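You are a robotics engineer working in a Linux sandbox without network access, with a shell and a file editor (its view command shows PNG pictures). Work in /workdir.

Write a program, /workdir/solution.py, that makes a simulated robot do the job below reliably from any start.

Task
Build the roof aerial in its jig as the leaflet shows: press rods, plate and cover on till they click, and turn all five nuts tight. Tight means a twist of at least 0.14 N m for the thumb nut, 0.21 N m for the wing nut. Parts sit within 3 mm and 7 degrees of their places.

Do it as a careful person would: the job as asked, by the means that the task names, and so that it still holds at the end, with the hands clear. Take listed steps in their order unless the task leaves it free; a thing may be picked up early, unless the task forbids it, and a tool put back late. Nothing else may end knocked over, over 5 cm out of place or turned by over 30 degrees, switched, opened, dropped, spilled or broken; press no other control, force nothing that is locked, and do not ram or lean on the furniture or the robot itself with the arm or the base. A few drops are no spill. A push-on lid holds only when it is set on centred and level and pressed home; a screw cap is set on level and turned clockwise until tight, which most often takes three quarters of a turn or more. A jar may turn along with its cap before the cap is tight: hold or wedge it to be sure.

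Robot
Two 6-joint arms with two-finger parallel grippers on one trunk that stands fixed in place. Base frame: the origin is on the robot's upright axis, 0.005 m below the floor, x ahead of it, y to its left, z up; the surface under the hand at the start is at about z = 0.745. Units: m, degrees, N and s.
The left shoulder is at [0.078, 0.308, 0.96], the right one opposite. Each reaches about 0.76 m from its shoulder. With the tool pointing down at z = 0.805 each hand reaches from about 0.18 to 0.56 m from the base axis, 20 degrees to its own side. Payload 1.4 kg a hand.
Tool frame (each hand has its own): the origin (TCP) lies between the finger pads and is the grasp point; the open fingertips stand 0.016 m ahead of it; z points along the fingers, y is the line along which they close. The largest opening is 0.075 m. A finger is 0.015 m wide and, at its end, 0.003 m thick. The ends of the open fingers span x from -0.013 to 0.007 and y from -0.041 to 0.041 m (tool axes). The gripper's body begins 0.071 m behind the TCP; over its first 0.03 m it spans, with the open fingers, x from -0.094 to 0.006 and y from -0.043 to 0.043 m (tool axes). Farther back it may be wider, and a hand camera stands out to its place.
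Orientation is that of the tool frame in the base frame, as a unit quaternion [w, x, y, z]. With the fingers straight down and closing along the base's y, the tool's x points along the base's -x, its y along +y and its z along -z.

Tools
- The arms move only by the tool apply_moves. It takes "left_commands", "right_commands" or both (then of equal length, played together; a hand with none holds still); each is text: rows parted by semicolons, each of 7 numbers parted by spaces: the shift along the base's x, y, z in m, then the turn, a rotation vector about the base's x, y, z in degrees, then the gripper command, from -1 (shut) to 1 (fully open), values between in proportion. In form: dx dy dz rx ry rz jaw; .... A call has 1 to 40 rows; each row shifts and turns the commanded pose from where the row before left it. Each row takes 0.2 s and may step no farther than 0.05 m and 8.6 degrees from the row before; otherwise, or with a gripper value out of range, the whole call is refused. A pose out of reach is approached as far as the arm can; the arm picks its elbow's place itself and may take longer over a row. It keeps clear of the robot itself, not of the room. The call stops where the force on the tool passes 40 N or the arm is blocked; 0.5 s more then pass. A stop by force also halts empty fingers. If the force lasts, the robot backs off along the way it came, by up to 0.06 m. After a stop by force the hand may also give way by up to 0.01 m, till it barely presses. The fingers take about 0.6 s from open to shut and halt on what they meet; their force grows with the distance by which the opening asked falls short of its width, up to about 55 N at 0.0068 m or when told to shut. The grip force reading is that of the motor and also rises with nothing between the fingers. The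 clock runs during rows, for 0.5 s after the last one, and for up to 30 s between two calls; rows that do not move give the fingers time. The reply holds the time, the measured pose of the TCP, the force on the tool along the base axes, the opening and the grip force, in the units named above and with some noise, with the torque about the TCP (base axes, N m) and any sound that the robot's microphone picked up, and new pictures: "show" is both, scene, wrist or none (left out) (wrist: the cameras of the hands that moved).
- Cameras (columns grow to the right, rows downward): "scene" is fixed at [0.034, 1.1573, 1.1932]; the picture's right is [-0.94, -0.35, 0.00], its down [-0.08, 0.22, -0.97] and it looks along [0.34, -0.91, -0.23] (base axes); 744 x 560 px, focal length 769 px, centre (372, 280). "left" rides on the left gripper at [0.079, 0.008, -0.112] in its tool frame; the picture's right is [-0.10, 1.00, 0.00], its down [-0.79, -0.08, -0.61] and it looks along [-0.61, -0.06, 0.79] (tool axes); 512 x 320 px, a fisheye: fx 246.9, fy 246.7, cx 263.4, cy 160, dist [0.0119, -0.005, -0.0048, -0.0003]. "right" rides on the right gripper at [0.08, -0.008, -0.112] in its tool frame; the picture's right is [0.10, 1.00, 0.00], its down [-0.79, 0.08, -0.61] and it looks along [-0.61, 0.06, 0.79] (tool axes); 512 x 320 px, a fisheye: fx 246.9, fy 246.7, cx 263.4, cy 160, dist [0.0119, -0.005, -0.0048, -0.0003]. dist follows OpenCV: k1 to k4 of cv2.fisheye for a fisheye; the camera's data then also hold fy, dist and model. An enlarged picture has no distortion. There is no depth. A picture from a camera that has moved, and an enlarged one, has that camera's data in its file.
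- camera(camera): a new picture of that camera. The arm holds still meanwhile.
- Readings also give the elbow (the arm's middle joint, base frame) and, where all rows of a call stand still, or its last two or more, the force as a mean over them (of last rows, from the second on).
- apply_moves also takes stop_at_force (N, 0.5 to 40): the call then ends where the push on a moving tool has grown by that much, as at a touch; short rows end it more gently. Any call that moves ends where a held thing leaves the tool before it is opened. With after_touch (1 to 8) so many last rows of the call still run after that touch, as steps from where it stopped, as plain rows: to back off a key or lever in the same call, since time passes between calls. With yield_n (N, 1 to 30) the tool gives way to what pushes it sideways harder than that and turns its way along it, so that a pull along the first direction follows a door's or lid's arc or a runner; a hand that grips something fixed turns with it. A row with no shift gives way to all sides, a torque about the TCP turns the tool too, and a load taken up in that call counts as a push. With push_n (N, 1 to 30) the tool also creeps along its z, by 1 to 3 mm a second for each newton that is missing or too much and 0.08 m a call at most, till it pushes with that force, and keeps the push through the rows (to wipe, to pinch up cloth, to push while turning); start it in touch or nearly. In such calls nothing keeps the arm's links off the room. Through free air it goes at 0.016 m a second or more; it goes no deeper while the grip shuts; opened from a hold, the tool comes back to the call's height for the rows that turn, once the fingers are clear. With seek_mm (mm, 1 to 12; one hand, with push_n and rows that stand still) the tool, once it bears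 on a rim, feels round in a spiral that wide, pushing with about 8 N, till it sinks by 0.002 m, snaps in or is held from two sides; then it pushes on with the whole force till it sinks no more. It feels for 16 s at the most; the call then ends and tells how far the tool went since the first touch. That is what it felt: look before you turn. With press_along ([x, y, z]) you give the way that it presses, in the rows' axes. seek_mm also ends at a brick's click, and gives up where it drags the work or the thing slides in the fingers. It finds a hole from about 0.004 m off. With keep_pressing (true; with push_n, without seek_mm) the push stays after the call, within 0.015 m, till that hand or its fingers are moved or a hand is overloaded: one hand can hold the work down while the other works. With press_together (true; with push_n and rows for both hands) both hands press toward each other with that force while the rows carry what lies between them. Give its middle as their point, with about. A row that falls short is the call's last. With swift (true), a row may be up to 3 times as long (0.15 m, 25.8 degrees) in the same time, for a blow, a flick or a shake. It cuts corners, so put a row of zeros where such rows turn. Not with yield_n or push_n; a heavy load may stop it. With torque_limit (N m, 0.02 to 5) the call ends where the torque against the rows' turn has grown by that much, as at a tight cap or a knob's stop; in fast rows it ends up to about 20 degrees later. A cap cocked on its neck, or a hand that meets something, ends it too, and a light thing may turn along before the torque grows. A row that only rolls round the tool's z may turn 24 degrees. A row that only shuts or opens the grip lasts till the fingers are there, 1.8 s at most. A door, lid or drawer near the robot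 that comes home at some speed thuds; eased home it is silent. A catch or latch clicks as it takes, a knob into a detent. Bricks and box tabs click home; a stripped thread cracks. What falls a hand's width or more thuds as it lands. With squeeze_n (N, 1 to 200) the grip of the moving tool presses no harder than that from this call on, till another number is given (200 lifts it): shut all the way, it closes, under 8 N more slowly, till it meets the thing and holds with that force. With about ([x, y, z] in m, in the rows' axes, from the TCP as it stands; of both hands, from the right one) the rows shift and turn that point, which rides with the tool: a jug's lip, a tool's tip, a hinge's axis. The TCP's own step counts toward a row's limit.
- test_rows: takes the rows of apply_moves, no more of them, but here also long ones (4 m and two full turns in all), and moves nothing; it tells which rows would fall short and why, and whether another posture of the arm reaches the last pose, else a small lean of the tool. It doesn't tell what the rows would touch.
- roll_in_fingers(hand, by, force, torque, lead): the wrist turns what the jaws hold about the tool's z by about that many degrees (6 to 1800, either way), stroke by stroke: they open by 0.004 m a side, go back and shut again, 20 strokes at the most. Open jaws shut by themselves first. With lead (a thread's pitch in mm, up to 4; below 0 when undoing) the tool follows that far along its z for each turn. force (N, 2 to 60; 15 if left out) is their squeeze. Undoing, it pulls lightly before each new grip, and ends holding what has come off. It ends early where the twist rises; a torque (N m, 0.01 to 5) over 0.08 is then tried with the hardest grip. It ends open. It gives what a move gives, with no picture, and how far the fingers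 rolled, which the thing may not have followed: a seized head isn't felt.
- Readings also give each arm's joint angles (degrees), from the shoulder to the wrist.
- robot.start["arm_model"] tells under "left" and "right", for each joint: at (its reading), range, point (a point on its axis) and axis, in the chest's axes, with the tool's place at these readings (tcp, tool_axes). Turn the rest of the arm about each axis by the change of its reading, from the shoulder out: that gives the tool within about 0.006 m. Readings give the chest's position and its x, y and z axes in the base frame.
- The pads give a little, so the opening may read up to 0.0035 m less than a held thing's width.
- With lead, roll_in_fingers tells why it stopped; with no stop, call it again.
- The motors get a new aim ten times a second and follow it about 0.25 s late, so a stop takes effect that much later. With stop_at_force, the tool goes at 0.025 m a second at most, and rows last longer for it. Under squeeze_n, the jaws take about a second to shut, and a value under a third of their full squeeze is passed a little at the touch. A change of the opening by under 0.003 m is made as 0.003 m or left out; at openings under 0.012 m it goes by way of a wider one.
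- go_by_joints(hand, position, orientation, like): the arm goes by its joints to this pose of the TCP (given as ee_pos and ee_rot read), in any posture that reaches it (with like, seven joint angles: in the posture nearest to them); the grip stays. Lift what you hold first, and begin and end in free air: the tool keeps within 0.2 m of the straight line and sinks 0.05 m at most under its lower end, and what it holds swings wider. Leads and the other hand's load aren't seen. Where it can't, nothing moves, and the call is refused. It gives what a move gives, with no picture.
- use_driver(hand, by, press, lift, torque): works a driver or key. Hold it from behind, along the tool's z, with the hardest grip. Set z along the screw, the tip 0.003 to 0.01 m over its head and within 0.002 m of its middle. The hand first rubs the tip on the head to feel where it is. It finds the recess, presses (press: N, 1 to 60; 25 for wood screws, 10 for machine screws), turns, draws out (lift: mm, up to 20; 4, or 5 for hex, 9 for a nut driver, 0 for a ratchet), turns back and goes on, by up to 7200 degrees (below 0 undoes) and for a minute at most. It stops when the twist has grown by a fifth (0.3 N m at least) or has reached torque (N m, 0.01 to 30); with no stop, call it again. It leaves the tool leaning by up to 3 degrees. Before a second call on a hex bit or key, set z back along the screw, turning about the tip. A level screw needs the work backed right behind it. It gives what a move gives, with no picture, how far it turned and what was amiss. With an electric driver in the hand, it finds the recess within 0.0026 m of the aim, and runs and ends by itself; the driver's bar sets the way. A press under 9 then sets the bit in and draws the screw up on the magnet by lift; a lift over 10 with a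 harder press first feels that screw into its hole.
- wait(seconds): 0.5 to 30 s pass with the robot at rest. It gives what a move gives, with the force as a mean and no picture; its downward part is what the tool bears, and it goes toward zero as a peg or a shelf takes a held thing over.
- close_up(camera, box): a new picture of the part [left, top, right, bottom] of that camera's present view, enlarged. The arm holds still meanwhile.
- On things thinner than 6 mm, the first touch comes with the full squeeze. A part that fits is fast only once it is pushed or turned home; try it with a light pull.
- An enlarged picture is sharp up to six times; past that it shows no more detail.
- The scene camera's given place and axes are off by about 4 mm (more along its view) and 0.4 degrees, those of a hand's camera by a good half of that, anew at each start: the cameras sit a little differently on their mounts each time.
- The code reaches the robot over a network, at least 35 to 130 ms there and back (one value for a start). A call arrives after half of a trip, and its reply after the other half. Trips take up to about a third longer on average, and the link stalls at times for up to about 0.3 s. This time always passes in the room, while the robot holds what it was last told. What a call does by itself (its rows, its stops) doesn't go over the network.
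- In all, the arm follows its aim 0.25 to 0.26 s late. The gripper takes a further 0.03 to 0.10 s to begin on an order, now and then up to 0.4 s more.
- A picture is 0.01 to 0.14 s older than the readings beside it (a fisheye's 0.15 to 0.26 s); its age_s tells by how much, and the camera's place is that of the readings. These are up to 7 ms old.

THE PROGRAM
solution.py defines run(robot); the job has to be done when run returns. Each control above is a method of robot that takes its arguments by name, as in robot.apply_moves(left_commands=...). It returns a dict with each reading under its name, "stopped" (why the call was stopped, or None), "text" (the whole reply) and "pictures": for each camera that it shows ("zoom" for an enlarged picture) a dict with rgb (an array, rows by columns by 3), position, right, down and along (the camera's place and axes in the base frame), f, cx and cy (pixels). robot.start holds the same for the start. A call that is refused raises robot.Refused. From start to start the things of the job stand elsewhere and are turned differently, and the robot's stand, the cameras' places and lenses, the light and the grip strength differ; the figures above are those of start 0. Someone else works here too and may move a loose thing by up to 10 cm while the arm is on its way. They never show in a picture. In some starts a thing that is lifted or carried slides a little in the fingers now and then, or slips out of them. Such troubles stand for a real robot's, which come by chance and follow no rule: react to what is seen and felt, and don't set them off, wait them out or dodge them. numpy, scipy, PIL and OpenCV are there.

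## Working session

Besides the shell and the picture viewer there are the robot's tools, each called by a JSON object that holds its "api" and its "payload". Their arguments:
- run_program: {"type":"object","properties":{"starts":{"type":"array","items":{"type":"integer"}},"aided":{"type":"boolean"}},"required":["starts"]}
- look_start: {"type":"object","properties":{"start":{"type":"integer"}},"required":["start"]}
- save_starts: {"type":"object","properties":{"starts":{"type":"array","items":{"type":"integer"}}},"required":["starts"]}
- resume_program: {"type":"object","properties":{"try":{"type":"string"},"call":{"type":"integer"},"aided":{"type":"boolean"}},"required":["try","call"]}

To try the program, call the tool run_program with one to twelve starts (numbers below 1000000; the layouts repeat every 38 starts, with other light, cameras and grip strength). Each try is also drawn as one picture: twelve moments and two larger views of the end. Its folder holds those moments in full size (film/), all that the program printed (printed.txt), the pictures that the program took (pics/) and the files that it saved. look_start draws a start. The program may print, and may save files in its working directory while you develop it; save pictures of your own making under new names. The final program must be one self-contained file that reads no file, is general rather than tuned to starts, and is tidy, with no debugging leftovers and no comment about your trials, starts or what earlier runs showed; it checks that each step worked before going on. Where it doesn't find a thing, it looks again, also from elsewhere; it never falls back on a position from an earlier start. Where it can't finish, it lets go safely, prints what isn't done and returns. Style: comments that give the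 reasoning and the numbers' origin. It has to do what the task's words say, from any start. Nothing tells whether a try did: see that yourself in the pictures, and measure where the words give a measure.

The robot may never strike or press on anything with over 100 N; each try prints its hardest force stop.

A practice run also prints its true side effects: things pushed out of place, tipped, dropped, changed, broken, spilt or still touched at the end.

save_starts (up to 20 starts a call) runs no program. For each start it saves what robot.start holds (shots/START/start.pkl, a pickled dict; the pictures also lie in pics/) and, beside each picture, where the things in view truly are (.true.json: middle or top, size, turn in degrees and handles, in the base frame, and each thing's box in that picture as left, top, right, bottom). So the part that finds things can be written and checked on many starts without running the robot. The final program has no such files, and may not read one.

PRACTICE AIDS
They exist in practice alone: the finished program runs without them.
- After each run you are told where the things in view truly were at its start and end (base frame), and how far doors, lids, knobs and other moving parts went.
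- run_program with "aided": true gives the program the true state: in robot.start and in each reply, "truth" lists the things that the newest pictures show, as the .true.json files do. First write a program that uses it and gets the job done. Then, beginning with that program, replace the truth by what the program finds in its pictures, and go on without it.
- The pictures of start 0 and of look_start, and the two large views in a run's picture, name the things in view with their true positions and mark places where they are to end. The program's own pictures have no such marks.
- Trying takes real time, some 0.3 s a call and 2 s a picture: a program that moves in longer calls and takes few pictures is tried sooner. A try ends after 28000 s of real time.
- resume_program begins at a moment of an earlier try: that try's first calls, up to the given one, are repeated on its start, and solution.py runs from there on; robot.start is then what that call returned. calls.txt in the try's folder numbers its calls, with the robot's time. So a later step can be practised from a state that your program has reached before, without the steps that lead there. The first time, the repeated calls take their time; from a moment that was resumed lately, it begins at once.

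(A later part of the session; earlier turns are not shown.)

```bash
cd /workdir/dev; cat src/55_kinds* src/70_plan*
```

```text
# ----------------------------------------------------------------------------
# The kinds of part: how each can lie, and how it can be gripped
# ----------------------------------------------------------------------------

# The parts' colours, as their chroma less the mat's.
RED, YELLOW, BLUE, GREY = (-1.25, -0.05), (-0.5, -0.7), (-0.12, 0.45), None


def has_colour(tint, colour):
    return (unit(tint) @ unit(np.array(colour)) > 0.9) & (norm(tint, axis=-1) > 0.55 * norm(colour))


def leans_to(tint, colour):
    """Whether a tint lies off grey towards this colour more than any other; glare doesn't change that."""
    along = (tint + TEAL) @ unit(np.array([colour, RED, YELLOW, BLUE, (0, 0)]) + TEAL).T
    return along[..., 0] >= along.max(-1).clip(0.15) - 1e-6


Grip = namedtuple("Grip", "T width cost fits")


def pinches(centre, across, depths, width, rolls=(0,), pitches=range(-180, 180, 10), cost=0.0, fits=35,
            sideways=(0,)):
    """Grips that close along across, the fingertips some depth beyond centre.

    They are pitched about the closing line, rolled out of it and shifted sideways. Those
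    within fits degrees of upright may also put the part in its place.
    """
    centre, across = np.array(centre, float), unit(np.array(across, float))
    side = unit(np.cross(Z, across)) if abs(across[2]) < 0.999 else Y
    for s, depth, roll, pitch, x in itertools.product(SIDES, depths, rolls, pitches, sideways):
        T = shift(*centre) @ rotation_of([s * side, s * across, np.cross(side, across)])
        T = T @ turn(Y * pitch) @ turn(X * roll) @ shift(x, 0, depth - FINGERTIP)
        awkward = cost + abs(roll) / 30 + 0.3 * depths.index(depth)
        yield Grip(T, width, awkward, angle(T[:3, 2], -Z) < fits)


def by_corner(grip):
    """The grip shifted so that a leaning blade bears near its lowest corner."""
    return grip._replace(T=grip.T @ shift(np.clip(15 * grip.T[2, 0], -5, 3.5)))


class Kind:
    """order is its symmetry about z. At the start it lies upright, or in one of the turns of found.

    It may be put down upright or in the turns of rests. Put down with one of the
    leans, either way, it rocks upright.
    """

    def __init__(self, name, shape, colour, order, grips, found=(), rests=(), leans=(), propped=False, twists=()):
        self.name, self.shape, self.colour, self.order, self.propped = name, shape, colour, order, propped
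        self.is_rod, self.is_round = name.endswith("rod"), name.endswith(("nut", "washer"))
        self.postures = [self.grounded(turn(r)) for r in [0 * Z, *found]]
        self.rests = [self.grounded(turn(r)) for r in [0 * Z, *rests]]
        self.leanings = [self.grounded(turn(lean * s)) for lean in leans for s in SIDES]
        if propped and shape.boxes[:, 1, 2].max() < 20:
            # On their blocks these can be gripped below their undersides; they then fall the last bit.
            self.leanings.append(shift(0, 0, 6))
        self.grips = [g for g in map(self.closed, itertools.chain(*grips)) if g]
        self.twists = list(itertools.chain(*twists))

    def grounded(self, T):
        return shift(0, 0, -at(T, self.shape.corners)[:, 2].min()) @ T

    def tumbled(self):
        """Postures about 15 degrees apart, with every side up that looks different."""
        return [self.grounded(turn(level(a) * tilt)) for tilt in range(0, 181, 15)
                for a in np.arange(0, 360 / self.order, 90 / max(round(6 * np.sin(tilt * RAD)), 0.25))]

    def closed(self, grip):
        """The grip centred on what lies between the blades, unless more than was meant does."""
        points = at(inv(grip.T), self.shape.cloud)
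        outside = np.where(abs(points[:, 1]) < grip.width / 2 + 16, FINGER.distance(points * [1, 0, 1] + Y), np.inf)
        between = points[outside < 0, 1]
        if len(between) and abs(np.ptp(between) - grip.width) < 3.5 and PALM.distance(points).min() > 5:
            # On their way in, the blades may land on what stands out right beside them.
            grazing = np.ptp(points[outside < 2.2, 1]) > np.ptp(between) + 4
            return Grip(grip.T @ shift(0, (between.min() + between.max()) / 2, 0), np.ptp(between),
                        grip.cost + grazing, grip.fits)

    def holding(self, T):
        """The grip that the fingers get by closing at T, if any; the likelier the part is to squirm, the dearer."""
        points = at(inv(T), np.r_[self.shape.cloud, self.shape.corners])
        outside = FINGER.solids[0].planes
        outside = outside[abs(outside[:, 1]) < 0.01]
        outside = (points @ outside[:, :3].T + outside[:, 3]).max(1)
        # It should come to the same if the blades are off by a millimetre or two.
        sure, maybe = points[outside < -2], points[outside < 1]
        if len(sure) < 2 or np.ptp(sure[:, 1]) < 6 or np.ptp(maybe[:, 1]) > WIDEST - 8:
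            return None
        low, high = sure[:, 1].min(), sure[:, 1].max()
        one, other = sure[sure[:, 1] < low + 0.5, ::2], sure[sure[:, 1] > high - 0.5, ::2]
        skew = norm(one[:, None] - other, axis=2).min() / (high - low)
        unsure = np.ptp(maybe[:, 1]) - (high - low)
        T = T @ shift(0, (low + high) / 2, 0)
        if skew < 0.7 and unsure < 3.5 and PALM.distance(at(inv(T), self.shape.cloud)).min() > 5:
            # The pads' friction is about 0.4; half of it is counted on. A part that turns
            # in the closing fingers is looked at anew, and mostly lies handier than before.
            squirms = skew > 0.2 or unsure > 1.2
            shallow = np.ptp(np.r_[points[outside < -4, 1], (low + high) / 2]) < high - low - 0.3
            lever = norm(at(T, Z * 10) - self.shape.middle)
            return Grip(T, high - low, 3 + 10 * skew + 4 * squirms + 2 * shallow + lever / 30, False)

    def nearest(self, T, other):
        """Of the poses that look the same as T, the one turned most like another."""
        yaw = bearing((inv(T) @ other)[:3, 0])
        return T @ turn(Z * (yaw - wrap(yaw, 360 / self.order)))


def level(degrees):
    return np.array([np.cos(degrees * RAD), np.sin(degrees * RAD), 0])


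def rod_kind(name, half, colour):
    grips = [pinches((0, 0, 20), X, (5.5, 4), 16),
             pinches((0, 0, 6), Y, (3.5, 1.5), 27.6, cost=0.2, fits=0)]
    for y, a in itertools.product((-26, 26, 17 - half, half - 17), range(0, 360, 10)):
        grips.append(pinches((0, y, 19.5), level(a)[[0, 2, 1]], (4.5,), 8, cost=abs(y) / 100, fits=0,
                             pitches=np.arange(-45, 46, 15) + 180 * (a >= 180)))
    return Kind(name, rod_shape(half), colour, 2, grips, found=[Y * 90, Y * 180],
                rests=[Y * 90, Y * -90, Y * 180], leans=[Y * 12])


def make_kinds():
    rolls = (0, -8, 8, -16, 16, -24, 24)
    pitches = (-40, -30, -20, -15, -10, -5, 0, 5, 15, 30)
    kinds = [
        rod_kind("short rod", 60, RED), rod_kind("medium rod", 68, YELLOW), rod_kind("long rod", 76, BLUE),
        Kind("plate", plate_shape(), GREY, 2, [pinches((0, 0, 17), X, (4, 2), 50)]),
        Kind("dipole", dipole_shape(), GREY, 1,
             [pinches((x, y * s, 6.5), X, (6,), width) for s in SIDES for x, y, width in ((23, 24, 7), (0, 56, 53.5))],
             propped=True),
        Kind("balun", balun_shape(), GREY, 2,
             [pinches((0, 0, 9), X, (3.2,), 16), pinches((0, 0, 9), Y, (3.2, 2), 11.4)], propped=True),
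        Kind("thumb nut", thumb_nut_shape(), YELLOW, 360,
             [pinches((0, 0, 11.5), level(a), (3,), 22.4) for a in range(0, 180, 30)],
             twists=[map(by_corner, pinches((0, 0, 12), X, (0,), 22.4, pitches=pitches))]),
        Kind("cover", cover_shape(), GREY, 2, [pinches((0, 0, 20), X, (8,), 50, rolls[:5])]),
        Kind("reflector", reflector_shape(), GREY, 1,
             [pinches((-22.3, 0, 95), X, (10,), 12), pinches((4, 0, 13.4), Y, (4,), 27.8)], propped=True),
        Kind("washer", washer_shape(), GREY, 360,
             [pinches((0, 0, 2), level(a), (3, 1.2), 23.2) for a in range(0, 180, 30)], propped=True),
        Kind("wing nut", wing_nut_shape(), GREY, 2,
             [pinches((0, 0, 14), X, (4, 2), 32.6), pinches((0, 0, 6), Y, (3.5,), 13.4),
              pinches((0, 0, 11), X, (3,), 32.6, cost=0.8, fits=0, sideways=(-3.5, 2.5)),
              *(pinches((0, 6.7 * s, 4.6), Z, (4,), 9.3, pitches=np.arange(-20, 21, 10) + a, cost=0.2)
                for s in SIDES for a in (-90, 90))],
             found=[X * 88, X * 118], rests=[X * 88, X * -88], leans=[X * 25, X * 35],
             twists=[pinches((0, 0, 14), X, (3,), 32.6, pitches=pitches),
                     pinches((0, 0, 7), Y, (3,), 13.4, pitches=pitches, cost=0.3)]),
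        Kind("saddle", saddle_shape(), GREY, 2,
             [pinches((x, 0, 8), Y, (5, 2), 24, rolls) for x in (-16, 16)]),
        Kind("strap", strap_shape(), YELLOW, 2,
             [pinches((x, 0, z), Y, (7, 5), 24, rolls) for x, z in ((0, 12), (-18, 2), (18, 2))],
             propped=True),
    ]
    return {kind.name: kind for kind in kinds}


# ----------------------------------------------------------------------------
# Choosing arms and grips. A part that lies on its side or too far off is first
# set down on the mat, once or twice, till one grip suits both it and its seat.
# ----------------------------------------------------------------------------

STANDOFF = 38  # mm short of a grip, from where the camera sees the part past the fingers
Move = namedtuple("Move", "arm grip target final")


class Planner:
    """Plans for one part. The parts of the coming steps count as standing in their seats."""

    def __init__(self, bench, thing, seats=(), coming=()):
        self.bench, self.thing, self.seats, self.coming = bench, thing, list(seats), coming
        self.cloud = np.vstack([bench.cloud(but=thing)] + [at(s.seat, bench.kinds[s.kind].shape.cloud) for s in coming])
        self.grips = list(thing.kind.grips)

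    def opening(self, arm, P, grip):
        """How wide to open round the part at pose P, and a cost for how tight it is there."""
        bench, T = self.bench, P @ grip.T
        corners = at(P, self.thing.shape.corners)
        # Past the mat's edge a part lies lower, and so may the fingers.
        floor = min(0, at(P, self.thing.shape.middle)[2] - 8) if corners[:, 2].min() < -2 else 0
        cloud = self.cloud[norm(self.cloud - T[:3, 3], axis=1) < 230]
        back = T @ shift(0, 0, -STANDOFF)
        if all(bench.elbow_room(arm, W, self.cloud) > 0 for W in (T, back)):
            shut = bench.clearance(T, grip.width, cloud, floor)
            if shut > 0 and bench.clearance(back, grip.width + 14, cloud, floor) > 3:
                for side, cost in ((7, 0), (4.5, 0.15), (3, 0.5)):
                    room = min(shut, bench.clearance(T, grip.width + 2 * side, cloud, floor))
                    if room > (0 if side == 3 else min(shut - 0.3, 1.5)):
                        return min(grip.width + 2 * side, WIDEST), cost + 0.5 * np.exp(-room / 1.5)
        return grip.width + 6, np.inf

    def costs(self, poses, allowed=True):
        """By pose of the part, arm and grip: how awkward it is for the arm alone."""
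        grips = np.array([g.T for g in self.grips])
        own = np.array([g.cost for g in self.grips])
        table = np.full((len(poses), 2, len(grips)), np.inf, np.float32)
        hands = np.array([at(g.T, hand_points(round(g.width) + 5)) for g in self.grips])
        above = {}
        for row, P in zip(table, poses):
            key = tuple(P[2].round(3))
            if key not in above:
                floor = min(0, at(P, self.thing.shape.corners)[:, 2].min())
                above[key] = np.flatnonzero(((hands @ P[2, :3]).min(1) + P[2, 3] > floor) & allowed)
            T = P @ grips[above[key]]
            raised = shift(0, 0, STANDOFF) @ T @ shift(0, 0, -8)
            lean = np.arccos(-T[:, 2, 2].clip(-1, 1)) / RAD
            for cells, arm in zip(row, self.bench.arms):
                cells[above[key]] = (0.5 + own[above[key]] / 2 + (lean / 55) ** 2 + lean / 200
                                     + np.maximum(self.bench.reach_cost(arm, T),
                                                  self.bench.reach_cost(arm, raised)))
        return table.reshape(len(poses), -1)

    def odd_grips(self, draws=300000):
        """Grips that reach the part as it lies, for when none of the usual ones does.

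        Some are the usual ones, turned and shifted a little; the others are drawn wholly at random.
        """
        P, kind = self.thing.pose(), self.thing.kind
        random = np.random.default_rng(0)
        varied = []
        for k in random.integers(len(kind.grips), size=draws // 10):
            grip, (yaw, *jitter) = kind.grips[k], random.uniform(-1, 1, 7) * [15 * kind.is_round, 1, 0, 1, 7, 5, 0]
            T = turn(Z * yaw) @ grip.T @ shift(0, 0, 12) @ nudge(np.array(jitter)) @ shift(0, 0, -12)
            varied.append(Grip(T, grip.width, grip.cost + 0.3 + abs(jitter[3]) / 5, False))
        T = np.tile(np.eye(4), (draws, 1, 1))
        T[:, :3, :3] = Rotation.random(draws, random).as_matrix()
        on_blade = random.uniform([-5, 0, 7], [4, 0, 13.5], (draws, 3))
        T[:, :3, 3] = random.choice(kind.shape.cloud, draws) - np.einsum("nij,nj->ni", T[:, :3, :3], on_blade)
        T = T[((P @ T)[:, 2, :3] @ PALM.corners.T).min(1) + (P @ T)[:, 2, 3] > 5]
        for arm in self.bench.arms:
            strain = self.bench.reach_cost(arm, P @ [grip.T for grip in varied])
            for grips in (map(kind.closed, itertools.compress(varied, np.isfinite(strain))),
                          map(kind.holding, T[np.isfinite(self.bench.reach_cost(arm, P @ T))][:6000])):
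                grips = sorted(filter(None, grips), key=lambda grip: grip.cost)
                yield from itertools.islice((g for g in grips if np.isfinite(self.opening(arm, P, g)[1])), 60)

    def spots(self, odd_rests=()):
        """Poses in which the part may be let go on the mat, and for each the one it then takes."""
        bench, kind = self.bench, self.thing.kind
        pitch, corner = 5, -MAT - 150
        cells = np.mgrid[corner[0]:-corner[0]:pitch, corner[1]:-corner[1]:pitch].transpose(1, 2, 0)
        free = KDTree(np.r_[self.cloud, bench.rests][:, :2]).query(cells)[0]
        free = np.minimum(free, (MAT - abs(cells)).min(2) + 20)
        grid = cells[::2, ::2][(abs(cells[::2, ::2]) < MAT - 20).all(2)]
        # A hand is freest 370 mm from its shoulder, and away from the trunk.
        strain = [(abs(norm(grid - arm.stand()[:2, 3], axis=1) - 370) - 40).clip(0) for arm in bench.arms]
        strain = np.array(strain + [np.maximum(*strain)]) + (300 - at(bench.stand.value, grid @ np.eye(2, 3))[:, 0]).clip(0)
        poses, becomes = [], []
        for yaw, (k, rest) in itertools.product(range(0, 360, 30), enumerate([*kind.rests, *odd_rests])):
            ground = turn(Z * yaw) @ shift(*-at(rest, kind.shape.middle) * [1, 1, 0])
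            outline = thinned(at(ground @ rest, kind.shape.cloud)[:, :2], 10)
            room = free[tuple(((grid[:, None] + outline - corner) / pitch).round().astype(int).T)].min(0)
            chosen = set()
            for merit in np.where(room > 12, room.clip(None, 50) - 0.2 * strain, -np.inf):
                for _ in range(4):
                    chosen |= {merit.argmax()} if np.isfinite(merit.max()) else set()
                    merit[norm(grid - grid[merit.argmax()], axis=1) < 70] = -np.inf
            for spot, lying in itertools.product(grid[list(chosen)], [rest] + kind.leanings * (k == 0)):
                becomes.append(len(poses) if lying is rest else becomes[-1])
                poses.append(shift(*spot) @ ground @ lying)
        return poses, becomes

    def route(self, spots=(), becomes=(), early=False):
        """The cost and the first move of the cheapest way to a seat.

        If early, that move is made before the coming steps, and so ends on the mat.
        Nearness to other things is slow to check, so that is done only along the way
        that looks cheapest, till one stands up to it.
        """
        thing, count = self.thing, len(self.grips)
        poses = [thing.pose(), *self.seats, *spots]
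        first = 1 + len(self.seats)
        table = np.vstack([self.costs(poses[:1]), self.costs(self.seats, np.array([g.fits for g in self.grips]))]
                          + ([self.costs(spots)] if spots else []))
        becomes = np.r_[np.arange(first), np.array(becomes, int) + first]
        for row in np.flatnonzero(becomes != np.arange(len(poses))):
            table[row] += 0.25 + (angle(poses[row][:3, 2], Z) / 40) ** 4
        checked = np.zeros(table.shape, bool)
        useful = np.flatnonzero(np.isfinite(table[1:]).any(0))
        if not len(useful):
            return np.inf, None
        table, checked = table[:, useful], checked[:, useful]

        now = Planner(self.bench, thing) if early else self

        def hold(column):
            side, index = divmod(useful[column], count)
            return self.bench.arms[side], self.grips[index]

        for _ in range(2000):
            # togo[k]: the cost from each pose to a seat in at most k moves.
            togo, held = [np.where((np.arange(len(poses)) < first) & (np.arange(len(poses)) > 0), 0, np.inf)], []
            for k in range(4 if spots else 1):
                if early and k == 3:
                    togo[-1][:first] = np.inf
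                open_rows = np.isfinite(togo[-1][becomes])
                held.append((table[open_rows] + togo[-1][becomes][open_rows, None].astype(np.float32)).min(0))
                togo.append(np.minimum(togo[-1], (table + held[-1]).min(1)))
                cost, togo[-1][0] = togo[-1][0], np.inf
            if not np.isfinite(cost):
                break
            row, cells = 0, []
            for after, carrying in zip(togo[-2::-1], held[::-1]):
                columns = np.argsort(table[row] + carrying)[:4]
                cells += [(row, c) for c in columns[::-1]]
                row = (table[:, columns[0]] + after[becomes]).argmin()
                cells.append((row, columns[0]))
                if row < first:
                    break
                row = becomes[row]
            if all(checked[cell] for cell in cells):
                row, column = cells[min(4, len(useful))]
                return cost, Move(*hold(column), poses[row], row < first)
            for row, column in cells:
                if not checked[row, column] and np.isfinite(table[row, column]):
                    arm, grip = hold(column)
                    table[row, column] += (self if row else now).opening(arm, poses[row], grip)[1]
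                checked[row, column] = True
        return np.inf, None

    def nearest_spot(self):
        """The handiest pose on the mat for the part as it is held."""
        arm = self.thing.holder
        grip = Grip(inv(self.thing.place.value), arm.gap + 1, 0, False)
        self.grips = [grip]
        spots, _ = self.spots()
        # If the fingers reach below it, it has to fall the last bit.
        for height in (0, 4, 8, 16):
            poses = shift(0, 0, height) @ spots
            costs = self.costs(poses)[:, self.bench.arms.index(arm)]
            for k in np.argsort(costs)[:np.isfinite(costs).sum()]:
                if np.isfinite(self.opening(arm, poses[k], grip)[1]):
                    return poses[k]
        raise GiveUp("no room to put down the " + self.thing.kind.name)

    def next_move(self, early=False):
        cost, move = (np.inf, None) if early else self.route()
        # Two moves cost about 3 at the least.
        if cost > 3.5:
            cost, move = self.route(*self.spots(), early)
            if not move and not self.thing.holder and (early or not self.coming):
                self.grips += Planner(self.bench, self.thing).odd_grips()
                # Some of these can only put the part down the same way up as it lies now.
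                as_it_lies = self.thing.kind.grounded(turn(rotvec(self.thing.pose())))
                cost, move = self.route(*self.spots([as_it_lies]), early)
        DEV.plan(self, cost, move)  #dev
        return cost, move
```

```bash
cd /workdir/dev; cat src/75_survey* src/90_job*
```

```text
# ----------------------------------------------------------------------------
# Finding the jig and the parts
# ----------------------------------------------------------------------------

# Places to look at, in two rounds: all over the mat, as high as the aerial,
# and down into the strip that the boom hides from the robot.
STRIP = [(22, y, 8) for y in (-40, 60, -170, 190)]
LOOKOUTS = [[(x * s - 15, y, 62) for y, s in ((130, 1), (390, -1), (-110, 1), (-370, -1)) for x in (-115, 0, 115)] + STRIP,
            [(x, y, 62) for y in (450, 260, 60, -60, -240, -420) for x in (-165, -65, 35, 155)] + STRIP]

# How a part is taken to lie: as at the start, a little off that, or any way at all.
FLAT, ASKEW, TUMBLED = range(3)


class Surveyor(Bench):
    def wide_view(self, arm):
        """A whole picture. It also gives the mat's colour, against which all others are judged."""
        picture = arm.snap()
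        chroma = picture.chroma[::3, ::3].reshape(-1, 2)
        for _ in range(4):
            near = chroma[norm(chroma - arm.mat, axis=1) < 0.2]
            if len(near) > 200:
                arm.mat = np.median(near, 0)
        return picture

    def find_fingers(self, arm):
        """Measures how the camera sits on the hand, from the open fingers against the mat."""
        def predict():
            return arm.mount.estimate().inverse()

        for s in SIDES:
            shape = Shape([Solid((piece.points + Y * WIDEST / 2) * [1, s, 1]) for piece in FINGER.solids[:2]])
            picture = self.close_up(arm, [at(arm.pose(), [0, s * WIDEST / 2, 0])])
            fit = Fit(picture, shape, predict().T, self.belief.spread(predict()),
                      lambda points: points[:, 2] > 0).best()
            DEV.show(fit, "fingers")  #dev
            if fit.score > 0.4:
                T, noise = fit.reading()
                self.belief.update(predict, T, noise + covariance(about(0.1, 2), shift(0, s * WIDEST / 2, 10)))
            DEV.say("fingers", arm.side, fit.score, as_six(inv(arm.given_mount) @ arm.mount.value))  #dev

    def rough_jig(self, arm, picture):
        """The jig's pose that best explains which pixels show mat, and the share that it explains."""
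        pixels = np.mgrid[0:picture.size[0]:5, 0:picture.size[1]:5].reshape(2, -1).T
        rays = picture.rays(pixels)
        free = picture.shows(rays) & ~arm.hides(rays * 400, 5)
        rays, (u, v) = rays[free], pixels[free].T
        teal = norm(picture.chroma[v, u] - arm.mat, axis=1) < OFF_MAT
        guess = self.seen_by(arm, self.jig)
        root = np.linalg.cholesky(self.belief.spread(guess))

        def agreement(draw):
            camera = inv(guess.T @ nudge(root @ draw))
            ways = rays @ camera[:3, :3].T
            (x, y, _), (bx, by, _) = ((camera[:3, 3] + ways * (z - camera[2, 3]) / ways[:, 2:].clip(None, -0.01)).T
                                      for z in (0, BOOM_TOP - 5))
            # The mat's outline, less the leaflet and the boom.
            mat = (abs(x - 86) < 264) & (abs(y - 5) < 477) & ((x < 196) | (abs(y - 12) > 216))
            return np.mean(teal == (mat & ((abs(bx) > 11) | (abs(by - 5) > 298))))

        # Draws poses at random, then again and again round the best tenth of them.
        random = np.random.default_rng(0)
        draws = random.normal(size=(3000, 6))
        for _ in range(20):
            best = np.array(sorted(draws, key=lambda d: 0.0005 * d @ d - agreement(d))[:50])
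            draws = random.multivariate_normal(best.mean(0), 1.4 * np.cov(best.T), 500)
        return guess.T @ nudge(root @ best.mean(0)), agreement(best[0]) * (teal.mean() > 0.2)

    def sight_jig(self, arm, near, reach=150):
        """Measures the stretch of the jig nearest to a point."""
        y = np.clip(near[1], reach - 300, 300 - reach)
        picture = self.close_up(arm, [(0, y - reach, BOOM_TOP), (0, y + reach, BOOM_TOP)])
        return self.measure(arm, picture, self.jig)

    def find_jig(self):
        for arm in self.arms:
            arm.swing(arm.aside)
        for arm in self.arms:
            # Postures with the hand high over the table's middle, then its sides.
            for heading in (-30, -5, -50):
                arm.swing(np.array([heading * arm.sign, 14, 78, 84, 0, -heading * arm.sign]))
                picture = self.wide_view(arm)
                T, share = self.rough_jig(arm, picture)
                fit = Fit(picture, self.jig.shape, T, covariance([7, 11, 8, 2, 3, 1]),
                          self.sight_test(arm, self.jig)).best()
                DEV.show(fit, "roughjig")  #dev
                DEV.say("rough jig", arm.side, share, fit.score, as_six(inv(T) @ fit.T))  #dev
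                if share > 0.8 and fit.score > 0.45:
                    self.belief.update(lambda: self.seen_by(arm, self.jig), fit.T,
                                       covariance([2, 2, 3, 1, 6, 0.5], shift(0, 0, BOOM_TOP)))
                    if self.sight_jig(arm, Y * 150 * arm.sign):
                        break
            else:
                raise GiveUp("the jig isn't to be seen")
            self.find_fingers(arm)
            arm.swing(arm.aside)

    def aim_camera(self, point, distance, arms=None, but=None):
        """Takes the handier arm's camera to where it has a point in sight; returns that arm, if any."""
        options = []
        for arm in arms or self.arms:
            ahead = bearing(point - arm.stand()[:3, 3])
            for yaw, lean, side in itertools.product((0, ahead / 2, ahead, -50, 50, -90, 90), range(-10, 41, 5), (0, -15, 15)):
                # The middle of what the fingers leave in view lies 17 degrees off the tool's axis.
                T = (shift(*point) @ turn(Z * yaw) @ turn(X * side) @ turn(Y * (180 - lean))
                     @ shift(*-arm.given_mount[:3, 3] - at(turn(Y * -17), Z * distance)))
                cost = self.reach_cost(arm, T) + (abs(lean + 5) + abs(side) + abs(yaw) / 3) / 100
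                options.append((cost - 0.3 * (point[1] * arm.sign > 0), arm, T))
        cloud, least, best = self.cloud(), np.inf, None
        for cost, arm, T in sorted(options, key=lambda option: option[0]):
            if cost < least:
                cost += 5 * self.screened(arm, T, point, but)
            if cost < least and self.elbow_room(arm, T, cloud) > 15 and self.clearance(T, WIDEST, cloud) > 25:
                least, best, pose = cost, arm, T
        if best:
            DEV.say("aim", best.side, point, least, best.rough_angles(pose), self.screened(best, pose, point, but))  #dev
            best.opening = WIDEST
            self.travel(best, pose)
        return best

    def blobs(self, arm, picture, near):
        """Points on whatever stands out from the mat and is no known thing, each with its blob's radius."""
        pitch = 2.5
        ground = np.mgrid[-195:260:pitch, -480:540:pitch, 8:9][..., 0].transpose(1, 2, 0)
        seen = at(inv(arm.pose() @ arm.mount.value), ground)
        clear = picture.shows(seen) & (norm((ground - near)[..., :2], axis=2) < 270)
        clear[clear] = self.sight_test(arm, margin=4)(seen[clear]) & (BACKDROP.distance(ground[clear]) > 14)
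        tint = sample(picture.chroma, picture.pixels(seen)) - arm.mat

        def thick(mask, cells):
            return cv2.morphologyEx(np.uint8(mask), cv2.MORPH_OPEN, np.ones((cells, cells), np.uint8)) > 0

        def pieces(mask):
            count, labels, stats, _ = cv2.connectedComponentsWithStats(np.uint8(mask & clear))
            for k in sorted(range(1, count), key=lambda k: -stats[k, 4]):
                if stats[k, 4] * pitch ** 2 > 45:
                    (x, y), radius = cv2.minEnclosingCircle(np.float32(ground[labels == k][:, :2]))
                    yield np.array([x, y, 8]), radius, labels == k

        # A rod's clip also shows by its colour where the rod has rolled off the mat.
        for colour in (RED, YELLOW, BLUE):
            for middle, _, _ in pieces(thick(has_colour(tint, colour), 3)):
                yield middle, 0
        other = (ground[..., 0] > -MAT[0]) & (abs(ground[..., 1]) < MAT[1]) & (norm(tint, axis=2) > OFF_MAT)
        DEV.masks(sample(picture.rgb, picture.pixels(seen)), [(0, has_colour(tint, c)) for c in (RED, YELLOW, BLUE)] + [(0, other)], clear)  #dev
        for middle, radius, mask in pieces(other):
            for core, _, _ in pieces(thick(mask, 7)):
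                yield core, radius
            yield middle, radius

    def stuff_test(self, arm, picture, but, step=4):
        """A function that tells how well a fit covers what is neither mat nor a known thing: 1 at best."""
        camera = arm.pose() @ arm.mount.value
        pixels = (np.indices(picture.size // step).T + 0.5) * step
        rays = picture.rays(pixels).reshape(-1, 3)
        seen = rays * camera[2, 3] / -(rays @ camera[2, :3]).clip(None, -0.05)[:, None]
        ground = at(camera, seen)
        clear = (self.sight_test(arm, but, 1.5)(seen) & (BACKDROP.distance(ground) > 4)
                 & (ground[:, 0] > -MAT[0]) & (abs(ground[:, 1]) < MAT[1]))
        # Bare metal mirrors the mat, so mat inside the shape counts only half against it.
        stuff = np.where(norm(sample(picture.chroma, pixels) - arm.mat, axis=2) > OFF_MAT * 0.7, 1, -0.5)
        stuff = stuff * clear.reshape(stuff.shape)

        def covers(fit):
            inside = fit.silhouette(step)
            beside = cv2.dilate(inside, np.ones((9, 9))) - cv2.dilate(inside, np.ones((3, 3)))
            return ((stuff * inside).sum() - (stuff.clip(0) * beside).sum()) / (inside.sum() + 20)

        return covers

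    def recognise(self, arm, picture, kind, middle, scatter, but=None, lying=FLAT):
        """The best fit, if any, of a kind of part near the line of sight to a point, however it is turned."""
        camera = arm.pose() @ arm.mount.value
        in_sight, sight = self.sight_test(arm, but), middle - camera[:3, 3]
        # Thin parts lie on blocks at the start. doubt is of the height and the two tilts.
        heights, *doubt = ([3], 8, 12, 12) if lying else ([6], 5, 1.5, 1.5) if kind.propped else ([0], 0.3, 1, 1)
        postures = kind.postures
        if lying == TUMBLED:
            # It may also have fallen onto the aerial.
            postures, heights = kind.tumbled(), heights + [BOOM_TOP] * int(abs(middle[0]) < 150)
        if lying and kind.is_rod:
            # Off the mat's edge a rod lies lower, and rolled by any angle.
            postures = postures + [shift(0, 0, -2) @ turn(Y * roll) @ shift(*-kind.shape.middle)
                                   for roll in range(50, 160, 20)]
        step = np.clip(6 / kind.shape.radius / RAD, 4, 15)
        blind = self.belief.spread(arm.camera().inverse())
        starts = []
        for rest, height in itertools.product(postures, heights):
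            centre = at(rest, kind.shape.middle)
            place = camera[:3, 3] + sight * (min(centre[2], 20) + height - camera[2, 3]) / sight[2]
            for yaw in np.arange(0, 360 / kind.order if abs(rest[2, 2]) > 0.99 else 360, step):
                P = shift(*place[:2], height) @ turn(Z * yaw) @ shift(*-centre[:2]) @ rest
                spread = covariance([scatter, scatter, *doubt, step], inv(rest) @ shift(*centre))
                fit = Fit(picture, kind.shape, inv(camera) @ P, spread + covariance(blind, inv(P)), in_sight)
                fit.kind, fit.place, fit.doubt = kind, P, spread
                starts += fit.shifted(rough=True)
        # Among so many postures, some fit any straight edges; the outline has to fit as well.
        covers = self.stuff_test(arm, picture, but) if lying == TUMBLED and not kind.is_rod else lambda fit: 1
        starts = sorted(starts, key=lambda fit: -fit.score)[:3000]
        starts.sort(key=lambda fit: -fit.score * (0.5 + covers(fit)))
        fits = [fit.refine() for fit in starts[:min(3 * len(postures) + 1, 80)]]
        for fit in fits:
            fit.raw = fit.score, covers(fit)  #dev
            fit.score *= min(1, fit.share / 0.6) * self.colour_match(arm, fit, kind) * min(1, 0.7 + 0.4 * covers(fit))
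            # A neighbour that looks alike isn't taken for it.
            middle = at(camera @ fit.T, kind.shape.middle)
            fit.score *= all(norm(middle - other.middle()) > 12 for other in self.standing(but))
        return sorted(fits, key=lambda fit: -fit.score)[:1]

    def adopt(self, arm, thing, fit):
        thing.known, thing.holder = True, None
        thing.place.reset(fit.place, fit.doubt)
        self.belief.update(lambda: self.seen_by(arm, thing), *fit.reading())

    def missing(self):
        return {t.kind: t for t in self.parts if not t.known}

    def inspect(self, arm, near, thorough, sought):
        """Tries the missing parts on each blob round a point; if thorough, the kind sought in every posture."""
        wide, tried = self.wide_view(arm), []
        while self.missing():
            for middle, radius in self.blobs(arm, wide, near):
                if norm((middle - near)[:2]) > 190 or any(
                        norm(middle - before) < 8 and (size or not radius) for before, size in tried):
                    continue
                tried.append((middle, radius))
                kinds = [k for k in self.kinds.values() if (k.shape.radius < 2.2 * radius + 12 if radius else k.is_rod)]
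                if not set(kinds) & set(self.missing()):
                    continue
                picture = self.close_up(arm, [middle], min(max(k.shape.radius for k in kinds), 1.3 * radius or 80) + 12)
                lying = ASKEW if thorough or middle[1] > MAT[1] else FLAT
                # Of the shapes that fit, the one that explains the most edge is taken. Kinds that
                # aren't missing join in, so that one of them isn't mistaken for another.
                fits = []
                for kind in sorted(kinds, key=lambda k: k not in self.missing()):
                    if thorough and kind is sought and kind in self.missing():
                        fits += self.recognise(arm, picture, kind, middle, 4 + kind.shape.radius / 4, lying=TUMBLED)
                    elif kind in self.missing() or any(f.score > CONVINCING for f in fits):
                        fits += self.recognise(arm, picture, kind, middle, 4 + kind.shape.radius / 8, lying=lying)
                fit = max(fits, key=lambda f: (f.score - 0.55) * f.length, default=None)
                DEV.blob(middle, radius, None, fits, fit)  #dev
                if fit and fit.score > CONVINCING and fit.kind in self.missing():
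                    self.adopt(arm, self.missing()[fit.kind], fit)
                    # What was found may be the blob's neighbour.
                    tried.pop()
                    break
            else:
                return

    def search(self, kind=None, near=None):
        """Looks for all missing parts, or one of a kind: first round a point, then all over the mat."""
        def count():
            return sum(t.known for t in self.parts if t.kind is kind)

        before = count()
        rounds = [np.array(points, float) for points in LOOKOUTS]
        if near is not None:
            rounds = [[np.r_[near[:2], 8]]] * 2 + [sorted(points, key=lambda p: norm(p - near)) for points in rounds]
        for k, points in enumerate(rounds):
            for point in points:
                arm = self.missing() and count() == before and self.aim_camera(point, 220 if k % 2 else 260)
                if arm:
                    self.sight_jig(arm, point)
                    self.inspect(arm, point, k % 2, kind)


# ----------------------------------------------------------------------------
# The job
# ----------------------------------------------------------------------------

class Job(Screwer):
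    def loose(self, step):
        return [t for t in self.parts if t.kind.name == step.kind and t.known and not t.fitted]

    def seats(self, step):
        """The poses in which the hand may let go of a step's part."""
        kind = self.kinds[step.kind]
        seat = shift(0, 0, step.entry - 3 if step.finish == "screw" else 2) @ step.seat
        return [seat @ turn(Z * a) for a in range(0, 360, 15 if kind.is_round else 360 // kind.order)]

    def clear_away(self, thing, coming, step):
        """Moves a part aside now if, after the coming steps, it would be harder to get at."""
        for _ in range(3):
            planner = Planner(self, thing, self.seats(step), coming)
            later, _ = planner.next_move()
            # What lies under the aerial is also hard to see.
            above = planner.cloud[planner.cloud[:, 2] > BOOM_TOP + 2]
            later += 1.5 * (norm((above - thing.middle())[:, :2], axis=1).min() < 20)
            now, move = planner.next_move(early=True) if later > 3 else (np.inf, None)
            if not now < later - 0.3:
                break
            self.pick(thing, move)
            self.set_down(thing, move.target)

    def make_room(self, steps):
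        """Sees to the loose parts near the first of these steps, before its part roofs them over."""
        roof = KDTree(at(steps[0].seat, self.kinds[steps[0].kind].shape.cloud)[:, :2])
        for k, step in {step.kind: (k, step) for k, step in enumerate(steps) if step.kind != steps[0].kind}.values():
            for thing in self.loose(step):
                if not thing.handy and roof.query(thing.middle()[:2])[0] < 130:
                    self.clear_away(thing, steps[:k], step)
                    thing.handy = True

    def fetch(self, step):
        """Gets a part for the step into a grip that can seat it; returns it and its seat."""
        things, seats = self.loose(step), self.seats(step)
        # One that lies askew on the seat is in the way of any other.
        things = [t for t in things if (self.misfit(t, step.seat)[:2] < 20).all()] or things
        for _ in range(6):
            plans = [(Planner(self, thing, seats).next_move(), thing) for thing in things]
            (_, move), thing = min(plans, key=lambda plan: plan[0][0])
            if not move:
                raise GiveUp("no grip reaches the " + step.kind)
            self.pick(thing, move)
            if move.final:
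                return thing, step.seat @ turn(Z * bearing((inv(step.seat) @ move.target)[:3, 0]))
            self.set_down(thing, move.target)
            things = [thing]
        raise Mishap("it doesn't come to lie handily")

    def is_on(self, thing, step):
        """Whether a part has got past the top of its stud or the boom."""
        most = [3, step.entry - 2 if step.finish == "screw" else 4.5, 8]
        return thing.threaded or (self.misfit(thing, step.seat) < most).all()

    def do_step(self, step):
        # What two presses don't get home has caught on something, and is set on anew.
        thing = next((t for t in self.loose(step) if self.is_on(t, step) and (t.presses < 2 or self.latched())), None)
        if not thing:
            thing, seat = self.fetch(step)
            thing.presses = 0
            self.heard.clear()
            self.insert(thing, seat, step)
            self.withdraw(thing.holder, thing, seat)
            if not self.is_on(thing, step) and not self.latched():
                raise Mishap("it sits askew")
        if step.finish == "press" and not self.latched():
            thing.presses += 1
            self.withdraw(self.press(thing), thing, step.seat)
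            if not self.latched():
                raise Mishap("it hasn't clicked")
        if step.finish == "screw":
            self.screw(thing, step.seat)
        thing.fitted = True
        self.heard.clear()
        DEV.say("DONE", step.kind, self.misfit(thing, step.seat))  #dev

    def empty_hands(self):
        """Puts down what a hand still holds, or notes where it fell."""
        for arm in self.arms:
            thing = arm.held
            if thing and arm.gap < EMPTY:
                self.lose(thing, "it has fallen")
            if thing:
                self.set_down(thing, Planner(self, thing).nearest_spot())

    def take_step(self, steps):
        """Does the first of these steps, starting over after each mishap."""
        step = steps[0]
        for _ in range(20):
            try:
                self.empty_hands()
                if not self.surveyed:
                    self.search()
                    self.surveyed = True
                if self.lost:
                    self.search(self.lost.kind, self.lost.middle())
                    self.lost = None
                if not self.loose(step):
                    self.search(self.kinds[step.kind])
                if not self.loose(step):
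                    raise GiveUp(f"the {step.kind} isn't to be found")
                self.make_room(steps)
                return self.do_step(step)
            except Mishap as mishap:
                print(f"At the {step.kind}: {mishap}.")
                DEV.say("MISHAP", mishap)  #dev
        raise GiveUp(f"the {step.kind} went wrong again and again")

    def leave(self):
        """Puts down what the hands hold, and takes them clear."""
        for action in [self.empty_hands] * 2 + [functools.partial(self.park, arm) for arm in self.arms]:
            try:
                action()
            except (GiveUp, Mishap, self.robot.Refused) as why:
                print(f"On leaving: {why}.")


def run(robot):
    job, steps = Job(robot), list(STEPS)
    try:
        job.find_jig()
        while steps:
            job.take_step(steps)
            steps.pop(0)
        print("The aerial is built.")
    except (GiveUp, Mishap, robot.Refused) as why:
        print(f"Stopping: {why}. Not done:", ", ".join(step.kind for step in steps))
    job.leave()
```

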